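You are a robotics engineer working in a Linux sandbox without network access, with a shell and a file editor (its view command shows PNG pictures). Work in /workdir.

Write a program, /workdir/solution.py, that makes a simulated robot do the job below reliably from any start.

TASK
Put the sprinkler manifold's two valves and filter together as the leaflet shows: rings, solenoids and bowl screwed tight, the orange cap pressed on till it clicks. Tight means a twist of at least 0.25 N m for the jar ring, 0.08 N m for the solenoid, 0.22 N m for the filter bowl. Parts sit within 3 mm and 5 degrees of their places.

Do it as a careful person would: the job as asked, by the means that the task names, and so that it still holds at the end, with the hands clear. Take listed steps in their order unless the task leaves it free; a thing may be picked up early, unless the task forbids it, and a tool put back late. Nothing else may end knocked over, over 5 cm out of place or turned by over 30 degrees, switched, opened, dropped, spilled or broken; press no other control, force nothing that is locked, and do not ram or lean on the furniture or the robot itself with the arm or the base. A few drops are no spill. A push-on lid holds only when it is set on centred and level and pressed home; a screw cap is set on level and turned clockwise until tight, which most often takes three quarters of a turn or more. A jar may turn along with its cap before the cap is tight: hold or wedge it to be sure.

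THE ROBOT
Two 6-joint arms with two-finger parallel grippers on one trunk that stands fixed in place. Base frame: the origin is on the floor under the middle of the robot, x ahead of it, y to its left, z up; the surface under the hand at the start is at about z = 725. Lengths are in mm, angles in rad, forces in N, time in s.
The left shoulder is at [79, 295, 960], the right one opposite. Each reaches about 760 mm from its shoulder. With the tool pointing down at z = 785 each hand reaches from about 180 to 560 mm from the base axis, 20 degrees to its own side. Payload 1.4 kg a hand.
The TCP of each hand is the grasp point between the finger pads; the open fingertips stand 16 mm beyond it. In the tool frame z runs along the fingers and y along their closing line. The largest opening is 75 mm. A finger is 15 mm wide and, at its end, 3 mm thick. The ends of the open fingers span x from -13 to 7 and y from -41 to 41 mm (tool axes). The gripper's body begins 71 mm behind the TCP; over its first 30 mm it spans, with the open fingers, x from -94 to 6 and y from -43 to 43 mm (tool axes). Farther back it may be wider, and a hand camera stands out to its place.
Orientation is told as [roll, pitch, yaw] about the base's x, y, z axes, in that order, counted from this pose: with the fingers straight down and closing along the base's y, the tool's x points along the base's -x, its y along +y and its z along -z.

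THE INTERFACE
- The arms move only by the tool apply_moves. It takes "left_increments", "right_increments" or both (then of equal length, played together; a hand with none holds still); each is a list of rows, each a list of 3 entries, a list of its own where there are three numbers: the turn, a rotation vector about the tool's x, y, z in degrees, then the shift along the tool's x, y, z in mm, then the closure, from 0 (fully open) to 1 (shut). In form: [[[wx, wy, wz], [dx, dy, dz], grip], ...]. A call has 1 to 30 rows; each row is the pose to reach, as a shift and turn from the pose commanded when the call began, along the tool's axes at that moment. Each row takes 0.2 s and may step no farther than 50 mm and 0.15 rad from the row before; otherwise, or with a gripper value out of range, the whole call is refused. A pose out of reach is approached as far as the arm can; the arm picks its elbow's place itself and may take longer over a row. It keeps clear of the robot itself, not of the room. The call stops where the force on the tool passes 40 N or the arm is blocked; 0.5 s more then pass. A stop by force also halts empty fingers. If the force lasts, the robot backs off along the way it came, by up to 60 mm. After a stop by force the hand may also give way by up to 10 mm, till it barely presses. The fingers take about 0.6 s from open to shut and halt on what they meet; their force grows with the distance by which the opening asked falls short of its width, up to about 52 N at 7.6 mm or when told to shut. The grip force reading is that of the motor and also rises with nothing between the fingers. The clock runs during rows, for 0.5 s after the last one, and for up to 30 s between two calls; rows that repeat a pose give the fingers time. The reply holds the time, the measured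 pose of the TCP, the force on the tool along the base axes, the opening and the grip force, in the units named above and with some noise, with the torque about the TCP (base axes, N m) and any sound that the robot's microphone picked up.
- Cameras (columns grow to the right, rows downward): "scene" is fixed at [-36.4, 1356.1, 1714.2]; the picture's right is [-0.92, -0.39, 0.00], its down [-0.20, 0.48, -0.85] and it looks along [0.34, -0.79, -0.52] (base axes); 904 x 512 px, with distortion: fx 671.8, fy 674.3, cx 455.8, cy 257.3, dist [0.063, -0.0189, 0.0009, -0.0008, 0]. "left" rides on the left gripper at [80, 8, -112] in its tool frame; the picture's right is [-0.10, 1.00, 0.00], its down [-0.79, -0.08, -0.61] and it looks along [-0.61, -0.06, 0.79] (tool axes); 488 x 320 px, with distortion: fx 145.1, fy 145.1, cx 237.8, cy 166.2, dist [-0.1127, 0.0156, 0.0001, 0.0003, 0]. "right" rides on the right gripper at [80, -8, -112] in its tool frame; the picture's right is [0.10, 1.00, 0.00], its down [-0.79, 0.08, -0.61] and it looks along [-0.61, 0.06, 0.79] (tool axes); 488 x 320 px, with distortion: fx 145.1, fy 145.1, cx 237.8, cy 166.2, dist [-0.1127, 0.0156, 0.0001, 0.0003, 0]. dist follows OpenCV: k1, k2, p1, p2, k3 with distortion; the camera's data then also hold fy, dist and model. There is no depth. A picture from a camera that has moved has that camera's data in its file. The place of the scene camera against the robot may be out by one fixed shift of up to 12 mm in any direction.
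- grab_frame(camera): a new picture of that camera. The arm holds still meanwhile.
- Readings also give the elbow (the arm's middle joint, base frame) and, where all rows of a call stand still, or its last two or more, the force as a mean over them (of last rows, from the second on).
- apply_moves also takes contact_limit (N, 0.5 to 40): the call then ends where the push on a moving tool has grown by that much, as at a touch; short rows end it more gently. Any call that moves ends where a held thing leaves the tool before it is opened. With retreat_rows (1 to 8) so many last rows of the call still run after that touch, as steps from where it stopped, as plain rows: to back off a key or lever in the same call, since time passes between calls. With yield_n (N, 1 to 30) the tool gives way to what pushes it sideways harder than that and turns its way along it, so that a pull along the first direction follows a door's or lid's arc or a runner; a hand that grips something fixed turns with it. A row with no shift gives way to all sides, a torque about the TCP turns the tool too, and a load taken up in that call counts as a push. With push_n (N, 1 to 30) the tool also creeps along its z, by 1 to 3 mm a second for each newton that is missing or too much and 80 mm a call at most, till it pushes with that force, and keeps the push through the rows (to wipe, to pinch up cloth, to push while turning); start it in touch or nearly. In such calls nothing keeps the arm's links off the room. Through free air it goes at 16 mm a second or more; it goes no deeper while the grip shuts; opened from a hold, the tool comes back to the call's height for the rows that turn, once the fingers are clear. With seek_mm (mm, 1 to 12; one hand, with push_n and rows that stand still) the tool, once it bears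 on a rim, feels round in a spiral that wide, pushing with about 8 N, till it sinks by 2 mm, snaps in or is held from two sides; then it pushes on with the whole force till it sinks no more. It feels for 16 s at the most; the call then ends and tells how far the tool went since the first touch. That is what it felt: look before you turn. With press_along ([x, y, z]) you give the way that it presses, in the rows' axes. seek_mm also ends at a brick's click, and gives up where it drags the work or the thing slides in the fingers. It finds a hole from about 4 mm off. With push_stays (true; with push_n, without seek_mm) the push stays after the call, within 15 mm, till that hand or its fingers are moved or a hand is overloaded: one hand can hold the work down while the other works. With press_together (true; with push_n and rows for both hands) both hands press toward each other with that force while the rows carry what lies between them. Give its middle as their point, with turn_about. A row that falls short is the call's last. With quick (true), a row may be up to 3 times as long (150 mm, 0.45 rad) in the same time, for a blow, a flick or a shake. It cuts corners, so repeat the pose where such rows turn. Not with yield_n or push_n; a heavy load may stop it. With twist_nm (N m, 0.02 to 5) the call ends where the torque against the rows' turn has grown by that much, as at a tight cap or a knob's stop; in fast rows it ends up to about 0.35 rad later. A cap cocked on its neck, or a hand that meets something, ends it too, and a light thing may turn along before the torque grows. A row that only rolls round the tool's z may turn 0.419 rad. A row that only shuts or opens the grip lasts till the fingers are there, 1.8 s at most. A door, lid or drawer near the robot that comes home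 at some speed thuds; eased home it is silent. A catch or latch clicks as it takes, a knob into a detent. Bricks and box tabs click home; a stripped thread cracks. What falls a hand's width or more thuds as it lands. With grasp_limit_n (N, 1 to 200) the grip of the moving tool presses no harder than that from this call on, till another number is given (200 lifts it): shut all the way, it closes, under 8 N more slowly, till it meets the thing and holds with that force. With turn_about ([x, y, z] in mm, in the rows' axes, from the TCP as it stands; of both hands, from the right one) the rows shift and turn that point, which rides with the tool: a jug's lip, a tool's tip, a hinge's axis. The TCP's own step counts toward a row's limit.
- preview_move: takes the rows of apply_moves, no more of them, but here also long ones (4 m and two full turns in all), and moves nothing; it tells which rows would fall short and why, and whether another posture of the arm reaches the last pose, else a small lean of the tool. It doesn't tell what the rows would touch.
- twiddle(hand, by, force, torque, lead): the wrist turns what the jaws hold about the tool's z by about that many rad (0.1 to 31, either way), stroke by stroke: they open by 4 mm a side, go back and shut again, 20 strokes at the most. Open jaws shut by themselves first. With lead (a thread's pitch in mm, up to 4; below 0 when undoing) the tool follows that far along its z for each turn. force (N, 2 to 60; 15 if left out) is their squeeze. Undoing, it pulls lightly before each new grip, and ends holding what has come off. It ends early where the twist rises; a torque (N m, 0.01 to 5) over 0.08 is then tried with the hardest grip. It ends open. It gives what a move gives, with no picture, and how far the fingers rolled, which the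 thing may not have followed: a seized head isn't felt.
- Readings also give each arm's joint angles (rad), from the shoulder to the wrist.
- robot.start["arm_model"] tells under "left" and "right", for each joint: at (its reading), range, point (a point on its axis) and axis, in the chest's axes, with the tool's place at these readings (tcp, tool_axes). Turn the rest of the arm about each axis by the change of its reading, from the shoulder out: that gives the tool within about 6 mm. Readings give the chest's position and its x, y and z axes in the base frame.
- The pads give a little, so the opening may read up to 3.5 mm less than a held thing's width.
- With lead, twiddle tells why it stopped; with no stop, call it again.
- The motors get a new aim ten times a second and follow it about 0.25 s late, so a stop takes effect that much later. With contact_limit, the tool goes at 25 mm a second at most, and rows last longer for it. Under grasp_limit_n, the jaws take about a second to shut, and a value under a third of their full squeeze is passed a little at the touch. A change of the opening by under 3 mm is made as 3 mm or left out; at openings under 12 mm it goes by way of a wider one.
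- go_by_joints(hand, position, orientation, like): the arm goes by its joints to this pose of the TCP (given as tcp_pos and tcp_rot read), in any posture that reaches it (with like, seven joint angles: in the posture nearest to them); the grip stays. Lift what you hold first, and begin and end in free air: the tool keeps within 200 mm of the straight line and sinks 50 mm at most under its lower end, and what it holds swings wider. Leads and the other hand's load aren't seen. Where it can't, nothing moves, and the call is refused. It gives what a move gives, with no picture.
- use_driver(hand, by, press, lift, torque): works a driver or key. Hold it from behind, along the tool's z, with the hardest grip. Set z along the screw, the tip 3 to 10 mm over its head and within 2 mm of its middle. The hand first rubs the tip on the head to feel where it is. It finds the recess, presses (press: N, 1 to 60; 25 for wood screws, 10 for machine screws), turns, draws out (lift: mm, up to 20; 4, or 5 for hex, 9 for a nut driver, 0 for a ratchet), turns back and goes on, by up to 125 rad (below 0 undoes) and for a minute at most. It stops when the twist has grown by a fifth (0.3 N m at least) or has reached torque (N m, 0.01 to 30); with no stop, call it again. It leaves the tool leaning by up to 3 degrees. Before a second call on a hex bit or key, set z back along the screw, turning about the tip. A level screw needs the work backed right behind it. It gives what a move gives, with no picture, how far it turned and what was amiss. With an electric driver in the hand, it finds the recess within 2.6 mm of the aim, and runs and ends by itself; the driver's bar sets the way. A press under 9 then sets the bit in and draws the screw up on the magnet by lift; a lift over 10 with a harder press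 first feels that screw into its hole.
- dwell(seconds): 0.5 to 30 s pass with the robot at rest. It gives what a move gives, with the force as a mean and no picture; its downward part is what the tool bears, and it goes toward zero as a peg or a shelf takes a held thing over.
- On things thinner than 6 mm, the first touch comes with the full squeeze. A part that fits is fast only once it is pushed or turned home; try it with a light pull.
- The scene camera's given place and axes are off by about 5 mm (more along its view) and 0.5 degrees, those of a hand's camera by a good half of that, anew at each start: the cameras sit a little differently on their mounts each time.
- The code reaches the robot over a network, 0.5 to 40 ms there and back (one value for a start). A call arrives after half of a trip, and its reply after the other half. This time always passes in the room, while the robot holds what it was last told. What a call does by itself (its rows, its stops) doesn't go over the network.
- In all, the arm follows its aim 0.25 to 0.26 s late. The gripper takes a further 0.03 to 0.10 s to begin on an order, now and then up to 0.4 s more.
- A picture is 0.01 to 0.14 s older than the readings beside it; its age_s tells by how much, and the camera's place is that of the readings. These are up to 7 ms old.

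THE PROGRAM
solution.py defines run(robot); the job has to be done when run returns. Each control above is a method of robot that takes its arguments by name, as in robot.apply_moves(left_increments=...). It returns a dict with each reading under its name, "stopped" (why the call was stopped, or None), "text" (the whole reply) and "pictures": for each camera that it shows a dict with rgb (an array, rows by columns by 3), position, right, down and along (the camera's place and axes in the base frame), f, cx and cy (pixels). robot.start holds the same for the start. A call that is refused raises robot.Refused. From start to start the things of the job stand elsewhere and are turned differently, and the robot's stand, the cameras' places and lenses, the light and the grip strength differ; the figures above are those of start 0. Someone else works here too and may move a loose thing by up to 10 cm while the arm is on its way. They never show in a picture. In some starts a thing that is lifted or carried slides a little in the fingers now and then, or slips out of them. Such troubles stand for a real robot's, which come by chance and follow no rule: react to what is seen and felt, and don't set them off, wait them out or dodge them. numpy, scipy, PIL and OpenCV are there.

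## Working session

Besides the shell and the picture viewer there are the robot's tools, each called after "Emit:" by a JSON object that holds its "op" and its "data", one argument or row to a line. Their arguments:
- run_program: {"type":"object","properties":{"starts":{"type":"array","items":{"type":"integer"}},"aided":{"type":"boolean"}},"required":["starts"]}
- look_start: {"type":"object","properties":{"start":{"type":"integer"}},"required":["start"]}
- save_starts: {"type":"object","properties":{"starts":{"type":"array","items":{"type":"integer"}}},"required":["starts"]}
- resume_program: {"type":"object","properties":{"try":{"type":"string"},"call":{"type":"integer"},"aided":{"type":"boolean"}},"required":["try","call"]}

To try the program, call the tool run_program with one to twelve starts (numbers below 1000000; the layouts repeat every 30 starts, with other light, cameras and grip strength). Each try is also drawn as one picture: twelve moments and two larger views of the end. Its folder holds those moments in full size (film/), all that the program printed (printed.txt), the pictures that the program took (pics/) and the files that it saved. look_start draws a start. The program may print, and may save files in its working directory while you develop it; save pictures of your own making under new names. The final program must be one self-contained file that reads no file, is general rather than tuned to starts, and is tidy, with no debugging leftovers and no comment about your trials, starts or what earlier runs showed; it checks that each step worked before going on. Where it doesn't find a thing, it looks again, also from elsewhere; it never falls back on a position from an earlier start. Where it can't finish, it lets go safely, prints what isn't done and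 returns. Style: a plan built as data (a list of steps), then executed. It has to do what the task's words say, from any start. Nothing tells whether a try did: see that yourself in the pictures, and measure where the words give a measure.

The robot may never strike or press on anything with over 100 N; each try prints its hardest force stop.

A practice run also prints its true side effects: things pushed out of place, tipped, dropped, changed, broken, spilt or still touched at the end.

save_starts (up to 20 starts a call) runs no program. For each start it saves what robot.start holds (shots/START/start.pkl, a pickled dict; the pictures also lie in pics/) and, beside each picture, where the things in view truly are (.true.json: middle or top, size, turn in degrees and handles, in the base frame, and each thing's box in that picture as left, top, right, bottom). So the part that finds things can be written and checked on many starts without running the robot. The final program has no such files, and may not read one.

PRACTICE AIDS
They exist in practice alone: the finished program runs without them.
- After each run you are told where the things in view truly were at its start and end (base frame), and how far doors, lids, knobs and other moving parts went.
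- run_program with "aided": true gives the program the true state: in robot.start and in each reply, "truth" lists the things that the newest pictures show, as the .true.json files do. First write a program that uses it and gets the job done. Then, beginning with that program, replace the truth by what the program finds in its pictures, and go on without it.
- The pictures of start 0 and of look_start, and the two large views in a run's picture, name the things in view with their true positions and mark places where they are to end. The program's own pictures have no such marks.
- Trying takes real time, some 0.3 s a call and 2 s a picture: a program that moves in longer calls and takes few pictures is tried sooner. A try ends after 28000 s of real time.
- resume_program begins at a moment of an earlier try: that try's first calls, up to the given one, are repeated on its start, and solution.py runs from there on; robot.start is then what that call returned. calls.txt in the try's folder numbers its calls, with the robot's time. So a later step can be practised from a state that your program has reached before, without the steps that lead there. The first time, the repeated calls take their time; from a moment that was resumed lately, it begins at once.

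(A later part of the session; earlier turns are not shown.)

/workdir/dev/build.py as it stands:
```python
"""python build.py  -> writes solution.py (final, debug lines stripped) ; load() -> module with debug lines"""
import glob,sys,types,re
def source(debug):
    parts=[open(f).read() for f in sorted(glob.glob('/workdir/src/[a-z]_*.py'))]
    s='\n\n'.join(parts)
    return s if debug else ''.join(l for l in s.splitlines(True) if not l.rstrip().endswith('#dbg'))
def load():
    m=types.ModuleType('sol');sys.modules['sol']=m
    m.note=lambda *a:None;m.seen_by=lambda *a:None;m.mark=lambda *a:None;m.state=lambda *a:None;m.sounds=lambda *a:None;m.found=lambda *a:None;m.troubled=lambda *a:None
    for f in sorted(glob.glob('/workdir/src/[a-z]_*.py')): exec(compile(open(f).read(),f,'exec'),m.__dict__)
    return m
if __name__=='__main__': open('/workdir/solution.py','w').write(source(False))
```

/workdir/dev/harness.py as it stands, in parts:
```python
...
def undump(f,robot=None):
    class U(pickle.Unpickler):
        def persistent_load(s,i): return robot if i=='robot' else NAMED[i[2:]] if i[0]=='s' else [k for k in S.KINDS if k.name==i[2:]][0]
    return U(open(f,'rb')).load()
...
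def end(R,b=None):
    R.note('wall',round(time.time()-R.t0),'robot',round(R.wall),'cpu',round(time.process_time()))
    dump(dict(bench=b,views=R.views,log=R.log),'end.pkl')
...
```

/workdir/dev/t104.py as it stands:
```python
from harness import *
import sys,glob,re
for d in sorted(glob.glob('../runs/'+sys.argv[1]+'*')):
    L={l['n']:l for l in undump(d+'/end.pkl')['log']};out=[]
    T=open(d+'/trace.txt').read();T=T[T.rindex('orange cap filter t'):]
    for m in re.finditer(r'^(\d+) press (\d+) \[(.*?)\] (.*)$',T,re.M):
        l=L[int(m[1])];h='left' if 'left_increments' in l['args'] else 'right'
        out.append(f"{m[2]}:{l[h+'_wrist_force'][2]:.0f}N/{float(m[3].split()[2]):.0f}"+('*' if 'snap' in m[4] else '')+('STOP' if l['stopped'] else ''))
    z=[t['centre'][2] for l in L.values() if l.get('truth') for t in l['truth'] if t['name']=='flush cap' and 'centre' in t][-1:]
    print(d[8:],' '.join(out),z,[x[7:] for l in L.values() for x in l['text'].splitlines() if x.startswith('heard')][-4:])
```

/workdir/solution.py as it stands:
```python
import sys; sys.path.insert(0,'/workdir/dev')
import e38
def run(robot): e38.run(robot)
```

Emit:
{"op": "run_program", "data": {
  "starts": [0,6,12,27,5,13,15,17,18,21,3,29],
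  "aided": true
}}

```text
start 0: the program ran to its end; ended at 1192 s after 724 calls; force stops 0; side effects: none; picture: runs/038_start0/film.png
truly, at the start (base frame, mm): diaphragm middle [408.0, 271.0, 738.0], turned -171.0 degrees; spring middle [407.0, 39.0, 734.0], turned 52.0 degrees; bonnet middle [580.0, 330.0, 760.0], turned -90.0 degrees; plunger middle [406.0, 100.0, 740.0], turned -96.0 degrees; diaphragm middle [473.0, 296.0, 750.0], turned -147.0 degrees; spring middle [432.0, 1.0, 734.0], turned 141.0 degrees; bonnet middle [580.0, 254.0, 760.0], turned -90.0 degrees; plunger middle [545.0, -107.0, 752.0], turned -152.0 degrees; gasket middle [582.0, -162.0, 747.0], turned -90.0 degrees; filter screen middle [552.0, -231.0, 772.0], turned 149.0 degrees; jar ring middle [701.0, 350.0, 746.0], turned 174.0 degrees; solenoid middle [413.0, 179.0, 738.0], turned -179.0 degrees; jar ring middle [678.0, 246.0, 746.0], turned -90.0 degrees; solenoid middle [390.0, -174.0, 738.0], turned -83.0 degrees; filter bowl middle [721.0, -233.0, 756.0], turned -18.0 degrees; flush cap middle [464.0, -208.0, 744.0], turned 41.0 degrees
truly, at the end (base frame, mm): diaphragm middle [408.0, 271.0, 738.0], turned -171.0 degrees; spring middle [407.0, 39.0, 734.0], turned 52.0 degrees; bonnet middle [581.0, 330.0, 760.0], turned -90.0 degrees; plunger middle [406.0, 100.0, 740.0], turned -96.0 degrees; bonnet middle [631.0, 50.0, 807.0], turned -90.0 degrees; gasket middle [583.0, -162.0, 747.0], turned -90.0 degrees; filter screen middle [553.0, -231.0, 772.0], turned 149.0 degrees; jar ring middle [702.0, 349.0, 746.0], turned 174.0 degrees; solenoid middle [413.0, 179.0, 738.0], turned -179.0 degrees; jar ring middle [631.0, 50.0, 786.0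], turned -125.0 degrees; solenoid middle [631.0, 50.0, 848.0], turned -119.0 degrees; filter bowl middle [633.0, 136.0, 822.0], turned -41.0 degrees; flush cap middle [633.0, 136.0, 864.0], turned 78.0 degrees; folded teal t-shirt middle [576.0, -427.0, 777.0], turned -90.0 degrees; folded teal t-shirt middle [580.0, -432.0, 756.0], turned -89.0 degrees; yellow towel middle [545.0, 542.0, 749.0], its own corners [[653.0, 532.0, 730.0], [606.0, 631.0, 730.0], [445.0, 590.0, 774.0], [503.0, 424.0, 747.0]], 23% lying open
The valves and the filter are put together.

start 6: the program ran to its end; ended at 1140 s after 660 calls; force stops 0; side effects: none; picture: runs/038_start6/film.png
truly, at the start (base frame, mm): diaphragm middle [458.0, 347.0, 750.0], turned -40.0 degrees; spring middle [353.0, 8.0, 734.0], turned 115.0 degrees; bonnet middle [548.0, 316.0, 760.0], turned 116.0 degrees; plunger middle [380.0, 189.0, 740.0], turned 84.0 degrees; diaphragm middle [377.0, 279.0, 738.0], turned -60.0 degrees; spring middle [391.0, 27.0, 734.0], turned 15.0 degrees; bonnet middle [530.0, 254.0, 760.0], turned -90.0 degrees; plunger middle [372.0, 111.0, 740.0], turned -156.0 degrees; gasket middle [532.0, -162.0, 747.0], turned -90.0 degrees; filter screen middle [544.0, -271.0, 772.0], turned -144.0 degrees; jar ring middle [652.0, 350.0, 746.0], turned -120.0 degrees; solenoid middle [411.0, -38.0, 750.0], turned -122.0 degrees; jar ring middle [628.0, 246.0, 746.0], turned -90.0 degrees; solenoid middle [432.0, -268.0, 750.0], turned 125.0 degrees; filter bowl middle [601.0, -180.0, 759.0], turned 151.0 degrees; flush cap middle [409.0, -188.0, 744.0], turned -168.0 degrees
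truly, at the end (base frame, mm): spring middle [353.0, 8.0, 734.0], turned 115.0 degrees; bonnet middle [548.0, 316.0, 760.0], turned 115.0 degrees; plunger middle [380.0, 189.0, 740.0], turned 84.0 degrees; diaphragm middle [377.0, 279.0, 738.0], turned -60.0 degrees; bonnet middle [580.0, 50.0, 807.0], turned -114.0 degrees; gasket middle [532.0, -162.0, 747.0], turned -90.0 degrees; filter screen middle [544.0, -271.0, 772.0], turned -144.0 degrees; jar ring middle [652.0, 350.0, 746.0], turned -120.0 degrees; solenoid middle [580.0, 50.0, 848.0], turned 163.0 degrees; jar ring middle [580.0, 50.0, 786.0], turned -130.0 degrees; solenoid middle [434.0, -266.0, 750.0], turned 43.0 degrees; filter bowl middle [581.0, 136.0, 822.0], turned 160.0 degrees; flush cap middle [581.0, 136.0, 864.0], turned -111.0 degrees; folded teal t-shirt middle [526.0, -427.0, 777.0], turned -90.0 degrees; folded teal t-shirt middle [530.0, -432.0, 756.0], turned -89.0 degrees; folded teal t-shirt middle [533.0, -428.0, 735.0], turned -91.0 degrees
The valves and the filter are put together.

start 12: the program ran to its end; ended at 1224 s after 716 calls; force stops 0; side effects: none; picture: runs/038_start12/film.png
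truly, at the start (base frame, mm): diaphragm middle [348.0, 244.0, 738.0], turned -10.0 degrees; spring middle [387.0, 29.0, 734.0], turned 126.0 degrees; bonnet middle [497.0, 300.0, 760.0], turned -33.0 degrees; plunger middle [345.0, -70.0, 740.0], turned 69.0 degrees; diaphragm middle [345.0, 172.0, 738.0], turned 45.0 degrees; spring middle [356.0, 116.0, 734.0], turned 1.0 degrees; bonnet middle [513.0, 217.0, 760.0], turned -71.0 degrees; plunger middle [418.0, 107.0, 752.0], turned -171.0 degrees; gasket middle [532.0, -212.0, 747.0], turned -90.0 degrees; filter screen middle [529.0, -263.0, 772.0], turned -168.0 degrees; jar ring middle [628.0, 282.0, 746.0], turned -90.0 degrees; solenoid middle [384.0, -52.0, 744.0], turned 178.0 degrees; jar ring middle [628.0, 196.0, 746.0], turned -90.0 degrees; solenoid middle [421.0, -103.0, 750.0], turned -53.0 degrees; filter bowl middle [580.0, -308.0, 756.0], turned -172.0 degrees; flush cap middle [429.0, -213.0, 744.0], turned 160.0 degrees
truly, at the end (base frame, mm): bonnet middle [497.0, 300.0, 760.0], turned -33.0 degrees; plunger middle [345.0, -70.0, 740.0], turned 69.0 degrees; spring middle [356.0, 116.0, 734.0], turned 1.0 degrees; bonnet middle [581.0, 0.0, 807.0], turned -112.0 degrees; gasket middle [532.0, -212.0, 747.0], turned -90.0 degrees; filter screen middle [529.0, -263.0, 772.0], turned -168.0 degrees; jar ring middle [580.0, 0.0, 786.0], turned -144.0 degrees; solenoid middle [585.0, 42.0, 756.0], turned 110.0 degrees; jar ring middle [628.0, 196.0, 746.0], turned -90.0 degrees; solenoid middle [581.0, 0.0, 848.0], turned -119.0 degrees; filter bowl middle [581.0, 86.0, 822.0], turned 163.0 degrees; flush cap middle [581.0, 86.0, 864.0], turned -160.0 degrees; yellow towel middle [494.0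, 492.0, 749.0], its own corners [[603.0, 483.0, 730.0], [556.0, 581.0, 730.0], [395.0, 540.0, 774.0], [452.0, 374.0, 747.0]], 23% lying open; folded teal t-shirt middle [526.0, -477.0, 777.0], turned -90.0 degrees; folded teal t-shirt middle [531.0, -482.0, 756.0], turned -89.0 degrees; folded teal t-shirt middle [534.0, -478.0, 735.0], turned -91.0 degrees
solenoid, middle valve: the arm was stopped on its way
The valves and the filter are put together.

start 27: the program ran to its end; ended at 1189 s after 695 calls; force stops 0; side effects: none; picture: runs/038_start27/film.png
truly, at the start (base frame, mm): diaphragm middle [377.0, 249.0, 738.0], turned 5.0 degrees; spring middle [342.0, 87.0, 734.0], turned 35.0 degrees; bonnet middle [464.0, 262.0, 760.0], turned 73.0 degrees; plunger middle [418.0, 55.0, 752.0], turned -26.0 degrees; diaphragm middle [386.0, 192.0, 740.0], turned 179.0 degrees; spring middle [499.0, -78.0, 746.0], turned 46.0 degrees; bonnet middle [530.0, 204.0, 760.0], turned -90.0 degrees; plunger middle [373.0, 53.0, 740.0], turned 27.0 degrees; gasket middle [532.0, -212.0, 747.0], turned -90.0 degrees; filter screen middle [504.0, -304.0, 772.0], turned -60.0 degrees; jar ring middle [628.0, 282.0, 746.0], turned -90.0 degrees; solenoid middle [381.0, 123.0, 743.0], turned 124.0 degrees; jar ring middle [628.0, 196.0, 746.0], turned -90.0 degrees; solenoid middle [361.0, -130.0, 738.0], turned -148.0 degrees; filter bowl middle [660.0, -290.0, 759.0], turned -10.0 degrees; flush cap middle [414.0, -242.0, 744.0], turned 90.0 degrees
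truly, at the end (base frame, mm): diaphragm middle [377.0, 249.0, 738.0], turned 5.0 degrees; bonnet middle [580.0, 0.0, 807.0], turned 55.0 degrees; spring middle [499.0, -78.0, 746.0], turned 46.0 degrees; bonnet middle [530.0, 204.0, 760.0], turned -90.0 degrees; plunger middle [373.0, 53.0, 740.0], turned 27.0 degrees; gasket middle [532.0, -212.0, 747.0], turned -90.0 degrees; filter screen middle [504.0, -304.0, 772.0], turned -59.0 degrees; jar ring middle [628.0, 282.0, 746.0], turned -90.0 degrees; solenoid middle [379.0, 123.0, 742.0], turned 126.0 degrees; jar ring middle [580.0, 0.0, 786.0], turned -123.0 degrees; solenoid middle [580.0, 0.0, 848.0], turned -53.0 degrees; filter bowl middle [581.0, 86.0, 822.0], turned -60.0 degrees; flush cap middle [581.0, 86.0, 864.0], turned 127.0 degrees; folded teal t-shirt middle [526.0, -477.0, 777.0], turned -90.0 degrees; yellow towel middle [495.0, 492.0, 749.0], its own corners [[603.0, 482.0, 730.0], [556.0, 581.0, 730.0], [395.0, 540.0, 774.0], [453.0, 374.0, 747.0]], 23% lying open; folded teal t-shirt middle [530.0, -482.0, 756.0], turned -89.0 degrees
The valves and the filter are put together.

start 5: the program ran to its end; ended at 421 s after 241 calls; force stops 0; side effects: none; picture: runs/038_start5/film.png
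truly, at the start (base frame, mm): diaphragm middle [514.0, 292.0, 750.0], turned 52.0 degrees; spring middle [460.0, -25.0, 746.0], turned 39.0 degrees; bonnet middle [423.0, 336.0, 748.0], turned -38.0 degrees; plunger middle [417.0, 129.0, 740.0], turned 61.0 degrees; diaphragm middle [429.0, 240.0, 738.0], turned 123.0 degrees; spring middle [398.0, 61.0, 734.0], turned -60.0 degrees; bonnet middle [580.0, 254.0, 760.0], turned -90.0 degrees; plunger middle [440.0, 162.0, 740.0], turned -115.0 degrees; gasket middle [582.0, -162.0, 747.0], turned -90.0 degrees; filter screen middle [673.0, -259.0, 772.0], turned 170.0 degrees; jar ring middle [684.0, 369.0, 746.0], turned 83.0 degrees; solenoid middle [400.0, 12.0, 738.0], turned -104.0 degrees; jar ring middle [678.0, 246.0, 746.0], turned -90.0 degrees; solenoid middle [463.0, -97.0, 750.0], turned 10.0 degrees; filter bowl middle [701.0, -173.0, 759.0], turned 161.0 degrees; flush cap middle [472.0, -140.0, 744.0], turned 12.0 degrees
truly, at the end (base frame, mm): diaphragm middle [514.0, 292.0, 750.0], turned 52.0 degrees; spring middle [460.0, -25.0, 746.0], turned 39.0 degrees; bonnet middle [423.0, 336.0, 748.0], turned -38.0 degrees; plunger middle [417.0, 129.0, 740.0], turned 61.0 degrees; diaphragm middle [429.0, 240.0, 738.0], turned 123.0 degrees; spring middle [398.0, 61.0, 734.0], turned -60.0 degrees; bonnet middle [580.0, 254.0, 760.0], turned -90.0 degrees; plunger middle [440.0, 162.0, 740.0], turned -115.0 degrees; gasket middle [582.0, -162.0, 747.0], turned -90.0 degrees; filter screen middle [673.0, -259.0, 772.0], turned 170.0 degrees; jar ring middle [684.0, 369.0, 746.0], turned 83.0 degrees; solenoid middle [400.0, 12.0, 738.0], turned -104.0 degrees; jar ring middle [678.0, 246.0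, 746.0], turned -90.0 degrees; solenoid middle [463.0, -94.0, 750.0], turned 101.0 degrees; filter bowl middle [632.0, 136.0, 822.0], turned 170.0 degrees; flush cap middle [632.0, 136.0, 864.0], turned 63.0 degrees
The valves and the filter are put together.

start 13: the program ran to its end; ended at 450 s after 258 calls; force stops 0; side effects: none; picture: runs/038_start13/film.png
truly, at the start (base frame, mm): diaphragm middle [427.0, 239.0, 738.0], turned -163.0 degrees; bonnet middle [563.0, 234.0, 760.0], turned -142.0 degrees; plunger middle [470.0, -114.0, 752.0], turned -29.0 degrees; diaphragm middle [453.0, 168.0, 750.0], turned -180.0 degrees; spring middle [402.0, 73.0, 734.0], turned -58.0 degrees; bonnet middle [580.0, 154.0, 760.0], turned -90.0 degrees; plunger middle [559.0, -133.0, 752.0], turned 138.0 degrees; gasket middle [582.0, -262.0, 747.0], turned -90.0 degrees; filter screen middle [582.0, -336.0, 772.0], turned -90.0 degrees; jar ring middle [660.0, 261.0, 746.0], turned 28.0 degrees; solenoid middle [437.0, -39.0, 744.0], turned -137.0 degrees; jar ring middle [678.0, 146.0, 746.0], turned -90.0 degrees; solenoid middle [489.0, -313.0, 750.0], turned 41.0 degrees; filter bowl middle [671.0, -353.0, 759.0], turned -78.0 degrees; flush cap middle [419.0, -322.0, 732.0], turned 168.0 degrees; yellow towel middle [545.0, 442.0, 749.0], its own corners [[653.0, 432.0, 730.0], [606.0, 531.0, 730.0], [445.0, 490.0, 774.0], [503.0, 324.0, 747.0]], 23% lying open
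truly, at the end (base frame, mm): spring middle [439.0, -145.0, 734.0], turned -22.0 degrees; bonnet middle [564.0, 234.0, 760.0], turned -142.0 degrees; plunger middle [470.0, -114.0, 752.0], turned -29.0 degrees; diaphragm middle [454.0, 168.0, 750.0], turned -180.0 degrees; spring middle [402.0, 73.0, 734.0], turned -58.0 degrees; bonnet middle [581.0, 154.0, 760.0], turned -90.0 degrees; plunger middle [559.0, -133.0, 752.0], turned 138.0 degrees; gasket middle [582.0, -262.0, 747.0], turned -90.0 degrees; filter screen middle [582.0, -336.0, 772.0], turned -90.0 degrees; jar ring middle [661.0, 261.0, 746.0], turned 28.0 degrees; solenoid middle [437.0, -39.0, 744.0], turned -136.0 degrees; jar ring middle [679.0, 146.0, 746.0], turned -90.0 degrees; solenoid middle [490.0, -313.0, 750.0], turned 41.0 degrees; filter bowl middle [631.0, 37.0, 822.0], turned -140.0 degrees; flush cap middle [631.0, 37.0, 864.0], turned -161.0 degrees; yellow towel middle [545.0, 442.0, 749.0], its own corners [[653.0, 432.0, 730.0], [606.0, 531.0, 730.0], [445.0, 490.0, 774.0], [503.0, 324.0, 747.0]], 23% lying open
The valves and the filter are put together.

start 15: the program ran to its end; ended at 377 s after 221 calls; force stops 0; side effects: none; picture: runs/038_start15/film.png
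truly, at the start (base frame, mm): diaphragm middle [440.0, 230.0, 750.0], turned -90.0 degrees; spring middle [344.0, 53.0, 734.0], turned 156.0 degrees; bonnet middle [377.0, 215.0, 748.0], turned 19.0 degrees; plunger middle [379.0, -48.0, 740.0], turned -42.0 degrees; diaphragm middle [343.0, 131.0, 738.0], turned -115.0 degrees; spring middle [389.0, -85.0, 734.0], turned -145.0 degrees; bonnet middle [530.0, 154.0, 760.0], turned -90.0 degrees; plunger middle [442.0, -109.0, 752.0], turned -134.0 degrees; gasket middle [532.0, -262.0, 747.0], turned -90.0 degrees; filter screen middle [618.0, -347.0, 772.0], turned -161.0 degrees; jar ring middle [647.0, 261.0, 746.0], turned -121.0 degrees; solenoid middle [405.0, 49.0, 750.0], turned 135.0 degrees; jar ring middle [628.0, 146.0, 746.0], turned -90.0 degrees; solenoid middle [349.0, -156.0, 738.0], turned -43.0 degrees; filter bowl middle [628.0, -290.0, 782.0], turned -90.0 degrees; flush cap middle [381.0, -269.0, 732.0], turned 108.0 degrees
truly, at the end (base frame, mm): diaphragm middle [440.0, 230.0, 750.0], turned -90.0 degrees; spring middle [344.0, 53.0, 734.0], turned 156.0 degrees; bonnet middle [377.0, 215.0, 748.0], turned 19.0 degrees; plunger middle [379.0, -48.0, 740.0], turned -42.0 degrees; diaphragm middle [343.0, 131.0, 738.0], turned -115.0 degrees; spring middle [389.0, -85.0, 734.0], turned -145.0 degrees; bonnet middle [530.0, 154.0, 760.0], turned -90.0 degrees; plunger middle [442.0, -109.0, 752.0], turned -134.0 degrees; gasket middle [532.0, -262.0, 747.0], turned -90.0 degrees; filter screen middle [618.0, -347.0, 772.0], turned -161.0 degrees; jar ring middle [647.0, 261.0, 746.0], turned -121.0 degrees; solenoid middle [405.0, 51.0, 750.0], turned 82.0 degrees; jar ring middle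 [628.0, 146.0, 746.0], turned -90.0 degrees; solenoid middle [349.0, -156.0, 738.0], turned -43.0 degrees; filter bowl middle [580.0, 35.0, 822.0], turned -46.0 degrees; flush cap middle [580.0, 35.0, 864.0], turned 124.0 degrees
The valves and the filter are put together.

start 17: the program ran to its end; ended at 417 s after 240 calls; force stops 0; side effects: none; picture: runs/038_start17/film.png
truly, at the start (base frame, mm): diaphragm middle [452.0, 111.0, 750.0], turned 96.0 degrees; spring middle [360.0, -32.0, 734.0], turned 178.0 degrees; bonnet middle [377.0, 163.0, 748.0], turned -132.0 degrees; plunger middle [342.0, -100.0, 740.0], turned 81.0 degrees; diaphragm middle [376.0, 72.0, 738.0], turned -34.0 degrees; spring middle [482.0, -273.0, 746.0], turned -73.0 degrees; bonnet middle [530.0, 104.0, 760.0], turned -90.0 degrees; plunger middle [364.0, -106.0, 740.0], turned 159.0 degrees; gasket middle [532.0, -312.0, 747.0], turned -90.0 degrees; filter screen middle [570.0, -412.0, 772.0], turned -127.0 degrees; jar ring middle [496.0, 211.0, 746.0], turned 48.0 degrees; solenoid middle [334.0, 15.0, 738.0], turned -141.0 degrees; jar ring middle [628.0, 96.0, 746.0], turned -90.0 degrees; solenoid middle [349.0, -313.0, 738.0], turned -134.0 degrees; filter bowl middle [665.0, -342.0, 756.0], turned 74.0 degrees; flush cap middle [403.0, -348.0, 744.0], turned 169.0 degrees
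truly, at the end (base frame, mm): diaphragm middle [452.0, 112.0, 750.0], turned 95.0 degrees; spring middle [360.0, -32.0, 734.0], turned 178.0 degrees; plunger middle [342.0, -100.0, 740.0], turned 81.0 degrees; diaphragm middle [376.0, 72.0, 738.0], turned -34.0 degrees; spring middle [481.0, -272.0, 746.0], turned -73.0 degrees; bonnet middle [530.0, 105.0, 760.0], turned -90.0 degrees; plunger middle [364.0, -106.0, 740.0], turned 159.0 degrees; gasket middle [531.0, -311.0, 747.0], turned -90.0 degrees; filter screen middle [569.0, -411.0, 772.0], turned -127.0 degrees; jar ring middle [496.0, 212.0, 746.0], turned 48.0 degrees; solenoid middle [334.0, 15.0, 738.0], turned -141.0 degrees; jar ring middle [628.0, 97.0, 746.0], turned -90.0 degrees; solenoid middle [349.0, -313.0, 738.0], turned -134.0 degrees; filter bowl middle [580.0, -14.0, 822.0], turned -146.0 degrees; flush cap middle [580.0, -14.0, 864.0], turned -127.0 degrees; yellow towel middle [495.0, 392.0, 749.0], its own corners [[603.0, 382.0, 730.0], [556.0, 481.0, 730.0], [395.0, 440.0, 774.0], [453.0, 274.0, 747.0]], 23% lying open
The valves and the filter are put together.

start 18: the program ran to its end; ended at 492 s after 276 calls; force stops 0; side effects: none; picture: runs/038_start18/film.png
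truly, at the start (base frame, mm): diaphragm middle [394.0, 98.0, 738.0], turned -119.0 degrees; spring middle [458.0, -53.0, 746.0], turned 110.0 degrees; bonnet middle [406.0, 217.0, 748.0], turned -80.0 degrees; plunger middle [558.0, -131.0, 752.0], turned -136.0 degrees; diaphragm middle [505.0, 199.0, 750.0], turned -112.0 degrees; spring middle [391.0, -50.0, 734.0], turned -22.0 degrees; bonnet middle [580.0, 154.0, 760.0], turned -90.0 degrees; plunger middle [523.0, -131.0, 752.0], turned -153.0 degrees; gasket middle [582.0, -262.0, 747.0], turned -90.0 degrees; filter screen middle [562.0, -362.0, 772.0], turned -168.0 degrees; jar ring middle [667.0, 242.0, 746.0], turned 138.0 degrees; solenoid middle [456.0, -139.0, 750.0], turned 58.0 degrees; jar ring middle [678.0, 146.0, 746.0], turned -90.0 degrees; solenoid middle [426.0, -256.0, 738.0], turned 148.0 degrees; filter bowl middle [676.0, -351.0, 759.0], turned -148.0 degrees; flush cap middle [401.0, -190.0, 732.0], turned -130.0 degrees
truly, at the end (base frame, mm): diaphragm middle [394.0, 98.0, 738.0], turned -119.0 degrees; spring middle [458.0, -53.0, 746.0], turned 110.0 degrees; bonnet middle [406.0, 217.0, 748.0], turned -80.0 degrees; plunger middle [558.0, -131.0, 752.0], turned -136.0 degrees; diaphragm middle [505.0, 199.0, 750.0], turned -112.0 degrees; spring middle [391.0, -50.0, 734.0], turned -22.0 degrees; bonnet middle [580.0, 154.0, 760.0], turned -90.0 degrees; plunger middle [523.0, -131.0, 752.0], turned -153.0 degrees; gasket middle [582.0, -262.0, 747.0], turned -90.0 degrees; filter screen middle [562.0, -362.0, 772.0], turned -168.0 degrees; jar ring middle [667.0, 242.0, 746.0], turned 138.0 degrees; solenoid middle [457.0, -136.0, 750.0], turned 64.0 degrees; jar ring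 middle [678.0, 146.0, 746.0], turned -90.0 degrees; solenoid middle [426.0, -256.0, 738.0], turned 148.0 degrees; filter bowl middle [630.0, 36.0, 822.0], turned 16.0 degrees; flush cap middle [630.0, 36.0, 864.0], turned -89.0 degrees
filter bowl, filter: the filter bowl has moved
filter bowl, filter: the filter bowl has moved
The valves and the filter are put together.

start 21: the program ran to its end; ended at 424 s after 250 calls; force stops 0; side effects: none; picture: runs/038_start21/film.png
truly, at the start (base frame, mm): diaphragm middle [458.0, 247.0, 750.0], turned 12.0 degrees; spring middle [424.0, 28.0, 746.0], turned 7.0 degrees; bonnet middle [381.0, 135.0, 754.0], turned -142.0 degrees; plunger middle [341.0, 27.0, 740.0], turned -145.0 degrees; diaphragm middle [367.0, 220.0, 738.0], turned 127.0 degrees; spring middle [386.0, -127.0, 734.0], turned -115.0 degrees; bonnet middle [530.0, 154.0, 760.0], turned -90.0 degrees; gasket middle [532.0, -262.0, 747.0], turned -90.0 degrees; filter screen middle [535.0, -366.0, 772.0], turned 162.0 degrees; jar ring middle [610.0, 265.0, 746.0], turned 141.0 degrees; solenoid middle [384.0, -49.0, 744.0], turned -140.0 degrees; jar ring middle [628.0, 146.0, 746.0], turned -90.0 degrees; solenoid middle [357.0, -239.0, 738.0], turned -114.0 degrees; filter bowl middle [636.0, -311.0, 759.0], turned 56.0 degrees; flush cap middle [366.0, -180.0, 732.0], turned -155.0 degrees; folded teal t-shirt middle [526.0, -527.0, 777.0], turned -90.0 degrees
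truly, at the end (base frame, mm): spring middle [424.0, 29.0, 746.0], turned 7.0 degrees; bonnet middle [380.0, 135.0, 754.0], turned -143.0 degrees; plunger middle [341.0, 27.0, 740.0], turned -145.0 degrees; spring middle [386.0, -127.0, 734.0], turned -115.0 degrees; bonnet middle [529.0, 155.0, 760.0], turned -90.0 degrees; plunger middle [463.0, -137.0, 752.0], turned 171.0 degrees; gasket middle [532.0, -261.0, 747.0], turned -90.0 degrees; jar ring middle [609.0, 266.0, 746.0], turned 141.0 degrees; solenoid middle [383.0, -49.0, 744.0], turned -139.0 degrees; jar ring middle [627.0, 147.0, 746.0], turned -90.0 degrees; solenoid middle [357.0, -239.0, 738.0], turned -114.0 degrees; filter bowl middle [580.0, 37.0, 822.0], turned 161.0 degrees; flush cap middle [580.0, 37.0, 864.0], turned -120.0 degrees; yellow towel middle [494.0, 442.0, 749.0], its own corners [[603.0, 433.0, 730.0], [556.0, 531.0, 730.0], [395.0, 490.0, 774.0], [452.0, 324.0, 747.0]], 23% lying open; folded teal t-shirt middle [526.0, -527.0, 777.0], turned -90.0 degrees; black tray middle [520.0, 450.0, 740.0], turned -90.0 degrees
The valves and the filter are put together.

start 3: the program ran to its end; ended at 465 s after 258 calls; force stops 0; side effects: none; picture: runs/038_start3/film.png
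truly, at the start (base frame, mm): diaphragm middle [379.0, 219.0, 738.0], turned -36.0 degrees; spring middle [494.0, -141.0, 746.0], turned -97.0 degrees; bonnet middle [353.0, 134.0, 748.0], turned -159.0 degrees; plunger middle [348.0, -140.0, 740.0], turned 28.0 degrees; diaphragm middle [453.0, 223.0, 750.0], turned -179.0 degrees; spring middle [390.0, 43.0, 732.0], turned -90.0 degrees; bonnet middle [560.0, 154.0, 760.0], turned -94.0 degrees; plunger middle [366.0, -40.0, 740.0], turned 114.0 degrees; gasket middle [532.0, -262.0, 747.0], turned -90.0 degrees; filter screen middle [563.0, -320.0, 772.0], turned -150.0 degrees; jar ring middle [628.0, 232.0, 746.0], turned -90.0 degrees; solenoid middle [421.0, -125.0, 750.0], turned -163.0 degrees; jar ring middle [628.0, 146.0, 746.0], turned -90.0 degrees; solenoid middle [458.0, -300.0, 750.0], turned 0.0 degrees; filter bowl middle [654.0, -354.0, 759.0], turned -103.0 degrees; flush cap middle [367.0, -200.0, 732.0], turned -35.0 degrees
truly, at the end (base frame, mm): diaphragm middle [379.0, 219.0, 738.0], turned -36.0 degrees; spring middle [494.0, -141.0, 746.0], turned -97.0 degrees; bonnet middle [353.0, 134.0, 748.0], turned -159.0 degrees; plunger middle [348.0, -140.0, 740.0], turned 28.0 degrees; spring middle [390.0, 43.0, 732.0], turned -90.0 degrees; bonnet middle [560.0, 154.0, 760.0], turned -94.0 degrees; plunger middle [366.0, -40.0, 740.0], turned 114.0 degrees; gasket middle [532.0, -262.0, 747.0], turned -90.0 degrees; filter screen middle [563.0, -320.0, 772.0], turned -150.0 degrees; jar ring middle [628.0, 232.0, 746.0], turned -90.0 degrees; solenoid middle [421.0, -127.0, 750.0], turned -79.0 degrees; jar ring middle [628.0, 146.0, 746.0], turned -90.0 degrees; solenoid middle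 [459.0, -297.0, 750.0], turned 65.0 degrees; filter bowl middle [581.0, 36.0, 822.0], turned -142.0 degrees; flush cap middle [581.0, 36.0, 864.0], turned -87.0 degrees; black tray middle [520.0, 450.0, 740.0], turned -90.0 degrees
The valves and the filter are put together.

start 29: the program ran to its end; ended at 478 s after 267 calls; force stops 0; side effects: none; picture: runs/038_start29/film.png
truly, at the start (base frame, mm): diaphragm middle [439.0, 206.0, 750.0], turned 101.0 degrees; spring middle [482.0, -95.0, 746.0], turned -16.0 degrees; bonnet middle [518.0, 271.0, 760.0], turned -126.0 degrees; plunger middle [345.0, 47.0, 740.0], turned -69.0 degrees; diaphragm middle [377.0, 237.0, 738.0], turned 2.0 degrees; spring middle [388.0, 115.0, 734.0], turned -114.0 degrees; bonnet middle [530.0, 204.0, 760.0], turned -90.0 degrees; plunger middle [403.0, 35.0, 752.0], turned 62.0 degrees; gasket middle [532.0, -212.0, 747.0], turned -90.0 degrees; filter screen middle [477.0, -291.0, 772.0], turned -73.0 degrees; jar ring middle [598.0, 312.0, 746.0], turned 73.0 degrees; solenoid middle [358.0, -86.0, 738.0], turned -138.0 degrees; jar ring middle [628.0, 196.0, 746.0], turned -90.0 degrees; solenoid middle [371.0, -238.0, 738.0], turned -173.0 degrees; filter bowl middle [615.0, -237.0, 759.0], turned -45.0 degrees; flush cap middle [352.0, -276.0, 732.0], turned -10.0 degrees
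truly, at the end (base frame, mm): diaphragm middle [439.0, 205.0, 750.0], turned 101.0 degrees; spring middle [482.0, -95.0, 746.0], turned -16.0 degrees; bonnet middle [518.0, 271.0, 760.0], turned -127.0 degrees; plunger middle [345.0, 47.0, 740.0], turned -69.0 degrees; spring middle [388.0, 115.0, 734.0], turned -114.0 degrees; bonnet middle [530.0, 204.0, 760.0], turned -90.0 degrees; plunger middle [403.0, 34.0, 752.0], turned 62.0 degrees; gasket middle [532.0, -213.0, 747.0], turned -90.0 degrees; filter screen middle [477.0, -292.0, 772.0], turned -73.0 degrees; jar ring middle [598.0, 312.0, 746.0], turned 73.0 degrees; solenoid middle [358.0, -86.0, 738.0], turned -138.0 degrees; jar ring middle [628.0, 196.0, 746.0], turned -90.0 degrees; solenoid middle [371.0, -238.0, 738.0], turned -173.0 degrees; filter bowl middle [580.0, 85.0, 822.0], turned 172.0 degrees; flush cap middle [580.0, 85.0, 864.0], turned -15.0 degrees; yellow towel middle [494.0, 492.0, 749.0], its own corners [[603.0, 483.0, 730.0], [556.0, 581.0, 730.0], [395.0, 540.0, 774.0], [452.0, 374.0, 747.0]], 23% lying open
The valves and the filter are put together.
```

```bash
cd /workdir; cp tmp/clean_v11.py solution.py; cd dev; python t104.py 038; for d in ../runs/038_*; do echo "== $d"; awk '/RAMP/{printf "\n%s %s %s: ", $1,$3,$4} /fwd/{printf "%s/%s(%s)%s ", $7,$9,$5,($10==""?"":"["$10" "$11" "$12"]")}' $d/trace.txt; echo; grep -E 'TROUBLE|crack|heard' $d/trace.txt | grep -v press | cut -c1-200; done
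```

```text
038_start0 3:2N/-4 6:5N/-6 9:4N/-6 6:8N/-2 10:11N/-3 14:13N/-4* [864.0] ['snap']
038_start12 3:4N/-4 6:2N/-5 9:8N/-6 6:8N/-1 10:12N/-3* [864.0] ['snap']
038_start13 3:0N/-3 6:4N/-5 9:6N/-6 6:5N/-2 10:6N/-4 14:10N/-6 18:11N/-7* [864.0] ['snap']
038_start15 3:2N/-4 6:3N/-6 9:8N/-8 6:10N/-2 10:14N/-4* [864.0] ['snap']
038_start17 3:2N/-3 6:2N/-6 9:7N/-6 6:8N/-2 10:13N/-4* [864.0] ['snap']
038_start18 3:-0N/-2 6:4N/-4 9:4N/-6 6:4N/-2 10:8N/-3 14:14N/-5* [864.0] ['snap']
038_start21 3:1N/-3 6:2N/-5 9:8N/-6 6:5N/-1 10:9N/-3 14:15N/-5* [864.0] ['snap']
038_start27 3:1N/-1 6:5N/-3 9:5N/-5 6:9N/-2 10:7N/-3 14:10N/-4 18:16N/-6* [864.0] ['snap']
038_start29 3:-2N/-3 6:2N/-4 9:4N/-5 6:8N/-2 10:13N/-3 14:16N/-4* [864.0] ['snap']
038_start3 3:3N/-1 6:4N/-4 9:7N/-7 6:10N/-2 10:9N/-4* [864.0] ['snap']
038_start5 3:-2N/-4 6:4N/-5 9:7N/-6 6:10N/-2 10:10N/-3 14:14N/-4 18:19N/-6* [864.0] ['snap']
038_start6 3:2N/-1 6:1N/-3 9:3N/-5 6:8N/-1 10:9N/-2 14:13N/-4* [864.0] ['snap']
== ../runs/038_start0

316 jar ring: 0.57/0.0(0.2) 0.92/0.0(1.5) 1.11/0.0(2.9) 0.98/0.0(4.7) 0.80/0.0(6.3) 0.74/1.0(8.7) 0.98/1.0(10.8) 0.67/1.0(12.8) 
496 solenoid as: 0.19/1.0(1.1) 0.43/2.0(2.7) 0.41/2.0(4.4) 0.30/2.0(6.5) 0.35/2.0(8.6) 0.29/2.0(10.5) 0.31/2.0(12.5) 0.35/2.0(14.3) 
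652 filter bowl: 0.44/1.0(0.9) 0.48/1.0(2.1) 0.47/1.0(4.0) 0.69/2.0(5.7) 0.88/2.0(7.3) 0.97/2.0(8.8) 1.07/2.0(10.4) 0.93/2.0(12.7) 
== ../runs/038_start12

262 jar ring: 0.25/1.0(0.4) 0.84/2.0(1.5) 0.77/2.0(3.6) 0.74/2.0(5.3) 0.83/2.0(7.2) 0.59/2.0(9.4) 0.34/2.0(11.6) 0.61/2.0(13.1) 
474 solenoid as: 0.10/1.0(1.1)[stops so far:] 0.25/2.0(2.8)[stops so far:] 0.19/2.0(4.8)[stops so far:] 0.40/2.0(6.9)[stops so far:] 0.36/2.0(9.0)[stops so far:] 0.28/2.0(11.0)[stops so far:] 0.26/2.0(13.2)[stops so far:] 0.28/2.0(14.9)[stops so far:] 
642 filter bowl: 0.46/0.0(0.6)[stops so far:] 0.58/1.0(2.0)[stops so far:] 0.70/1.0(3.7)[stops so far:] 0.89/1.0(4.6)[stops so far:] 0.97/1.0(6.3)[stops so far:] 1.06/1.0(8.4)[stops so far:] 1.07/1.0(10.2)[stops so far:] 0.88/1.0(12.4)[stops so far:] 
380 TROUBLE solenoid Trouble('the arm was stopped on its way') travel<set_down<put_back<bring
== ../runs/038_start13

170 filter bowl: 0.17/0.0(1.2) 0.32/0.0(2.9) 0.46/0.0(4.5) 0.63/1.0(6.5) 0.69/1.0(7.4) 0.92/1.0(9.6) 0.87/1.0(11.3) 0.93/1.0(13.4) 
== ../runs/038_start15

151 filter bowl: 0.44/2.0(0.7) 0.51/2.0(1.9) 0.63/2.0(3.6) 0.64/2.0(5.3) 0.76/2.0(7.0) 0.67/2.0(9.1) 0.66/2.0(11.0) 0.48/2.0(13.6) 
== ../runs/038_start17

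171 filter bowl: 0.69/1.0(1.1) 0.73/1.0(2.5) 0.90/2.0(4.3) 1.07/2.0(6.2) 0.92/2.0(8.2) 1.06/2.0(10.3) 0.98/2.0(11.9) 0.85/2.0(13.8) 
== ../runs/038_start18

188 filter bowl: 0.30/1.0(0.8) 0.59/2.0(2.3) 0.69/3.0(3.8) 0.64/3.0(6.1) 0.81/3.0(8.1) 0.83/3.0(9.9) 0.79/3.0(11.7) 0.64/3.0(13.7) 
58 TROUBLE filter bowl Missed('the filter bowl has moved') reach_for<grasp<take<bring
66 TROUBLE filter bowl Missed('the filter bowl has moved') reach_for<grasp<take<bring
== ../runs/038_start21

170 filter bowl: 0.42/1.0(0.8) 0.43/1.0(2.3) 0.68/1.0(4.0) 0.81/1.0(5.0) 0.96/1.0(6.7) 0.97/1.0(8.8) 0.92/1.0(10.6) 1.06/1.0(12.2) 
== ../runs/038_start27

267 jar ring: 0.21/1.0(0.6) 0.76/2.0(1.7) 0.91/2.0(2.9) 0.98/2.0(4.1) 0.80/2.0(6.5) 0.67/2.0(8.6) 0.94/2.0(10.6) 0.64/2.0(13.3) 
450 solenoid as: 0.22/2.0(1.3) 0.19/3.0(2.6) 0.14/3.0(4.6) 0.18/3.0(6.6) 0.22/3.0(8.9) 0.20/3.0(10.8) 0.21/3.0(12.8) 0.22/3.0(14.7) 
582 filter bowl: 0.48/1.0(0.3) 0.86/1.0(1.4) 0.94/1.0(2.8) 0.81/1.0(4.6) 0.83/1.0(7.1) 0.59/1.0(9.6) 0.56/1.0(11.4) 0.41/1.0(13.7) 
== ../runs/038_start29

195 filter bowl: 0.34/1.0(0.9) 0.31/1.0(2.6) 0.35/1.0(4.4) 0.51/1.0(6.4) 0.54/1.0(8.1) 0.57/1.0(10.2) 0.43/1.0(12.1) 0.44/1.0(14.0) 
== ../runs/038_start3

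169 filter bowl: 0.24/0.0(0.9) 0.12/0.0(3.1) 0.38/0.0(4.6) 0.63/0.0(6.2) 0.54/1.0(8.0) 0.93/1.0(9.4) 0.80/1.0(11.3) 0.76/1.0(13.5) 
== ../runs/038_start5

168 filter bowl: 0.28/1.0(0.9) 0.44/2.0(2.3) 0.59/3.0(4.0) 0.69/3.0(5.4) 0.87/3.0(6.9) 0.83/3.0(9.0) 0.85/3.0(11.0) 0.97/3.0(12.4) 
== ../runs/038_start6

258 jar ring: 0.24/1.0(0.5) 0.35/3.0(1.7) 0.52/3.0(2.9) 0.37/3.0(4.9) 0.34/3.0(7.1) 0.28/3.0(9.6) 0.24/3.0(12.1) 0.46/3.0(13.7) 
428 solenoid as: 0.17/2.0(1.3) 0.20/2.0(3.1) 0.22/2.0(5.0) 0.20/2.0(7.1) 0.19/2.0(9.0) 0.13/2.0(11.3) 0.11/2.0(13.2) 0.12/2.0(15.3) 
578 filter bowl: 0.55/0.0(0.4) 0.82/1.0(1.5) 0.86/1.0(3.0) 0.75/1.0(5.5) 0.74/1.0(7.1) 0.60/1.0(9.3) 0.47/1.0(11.8) 0.32/0.0(14.5) 
```

```bash
cd /workdir/dev; awk '$1>=318 && $1<=400' ../runs/038_start12/trace.txt | grep -vE ' (look|miss|guide|refit) ' | cut -c1-220; python - <<'E'
from harness import *
L=undump('../runs/038_start12/end.pkl')['log']
for l in L:
    if l['stopped'] and 'torque' not in l['stopped'] or 'heard' in l['text']: print(l['n'],l['stopped'],[x for x in l['text'].splitlines() if x.startswith(('heard','stops'))])
E
```

```text
319 examine plunger (40,0,95.6) t2 q0.39 sh0.64 e1.10 TRUE t0 err(-1.0,0.3,3.6)
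319 STEP plunger middle valve [ 0.28  1.62 80.56] 0
319 BEGIN 5 solenoid middle valve t 0
324 examine solenoid (-121,-106,12.9) t90 q0.51 sh0.44 e0.85 TRUE t90 err(-3.0,-1.8,-0.1)
324 STEP solenoid middle valve [193.42  90.29 -10.09] 0
324 plan solenoid [('right', 80, 21.2, [0.0, 0.0, 1.0, 568.7, -3.8, 825.3])]
327 reach solenoid (-121,-105,12.5) t91 q0.46 sh0.38 e0.85 rival1.0 d0.7 TRUE t90 err(-2.7,-1.4,-0.5)
330 shut 25.2 25.1 24.0
332 route 15 1.49 [[10.11 14.  ]
336 hold [ -9. -15. -15. -15. -14. -14. -14. -39.]  [ 0.1  -0.96  0.84 -0.77]
336 held err [ 0.86  1.54 -3.4 ] tilt 1 1
342 hold [ -7. -15. -14. -14. -13. -13. -13. -39.]  [ 0.13 -1.2   0.77 -1.01]
342 held err [ 0.39  1.17 -3.55] tilt 0 0
343 entry [ -0.68  -0.53 111.05   0.08   0.02] lag [ 3.22 -1.6   2.26]
344 enter [ -0.67  -0.48 102.18   0.09   0.03] lag [ 3.63 -1.38  2.77]
345 sink [-0.26 -0.75 93.    0.18  0.12] lag [ 3.23 -1.09  2.32]
346 sink [ 1.13 -0.22 88.87 -0.4  -0.2 ] lag [ 2.16 -1.43 -0.38]
353 examine solenoid (17,30,23.1) t180 q0.19 sh0.17 e1.00 TRUE t0 err(-23.7,30.4,-91.9)
358 examine solenoid (21,47,35.1) t155 q0.16 sh0.05 e0.55 TRUE t0 err(-20.2,46.9,-79.9)
358 stock solenoid (44,96,12.6) t90 q0.27 sh0.21 e1.00 TRUE t0 err(2.5,95.6,-102.4)
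363 examine solenoid (-161,-47,5.8) t68 q0.56 sh0.49 e0.85 TRUE t66 err(-3.9,0.3,-0.2)
363 STEP solenoid middle valve [206.66  67.75 -17.23] 0
363 plan solenoid [('right', 65, 19.7, [0.0, 0.0, 1.0, 568.4, -3.9, 825.3])]
366 reach solenoid (-161,-47,6.1) t68 q0.51 sh0.46 e0.85 rival1.0 d0.4 TRUE t66 err(-4.1,0.3,0.1)
369 shut 25.2 25.1 21.0
375 hold [ -1.  -7.  -8.  -6.  -8.  -8.  -7. -33.]  [-0.33 -1.95  0.33 -1.17]
375 held err [-0.21  0.29 -4.99] tilt 5 6
376 put back the hand is held back
380 stopped right stopped in row 13 (right hand): the arm was blocked (hand on something outside); the comma
380 TROUBLE solenoid Trouble('the arm was stopped on its way') travel<set_down<put_back<bring
381 stopped right stopped in row 4 (right hand): the force on the tool changed by as much as was asked; the 
389 examine solenoid (40,0,111.3) t1 q0.34 sh0.44 e1.10 TRUE t0 err(-0.7,0.0,-3.7)
389 STEP solenoid middle valve [ 0.25  0.65 88.33] 0
389 stroke left 110.0 65.0
394 screw solenoid (41,1,111.3) t0 TRUE t0 err(-0.4,0.5,-3.7)
394 drag [1.   2.24] lag [0. 0.] lead [0. 0.] h 88.34
396 turn 109.85 25.2 22.3  ['stops so far: 1']
400 screw solenoid (41,1,111.0) t0 TRUE t0 err(-0.3,0.8,-4.0)
400 drag [-0.62 -1.66] lag [0.33 1.1 ] lead [0.43 1.16] h 87.99
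380 stopped in row 13 (right hand): the arm was blocked (hand on something outside); the commanded pose is now the measured one ['stops so far: 1']
381 stopped in row 4 (right hand): the force on the tool changed by as much as was asked; the commanded pose now lies on the row's line, as far along as the tool got ['stops so far: 1']
709 None ['heard: snap', 'stops so far: 1']
```

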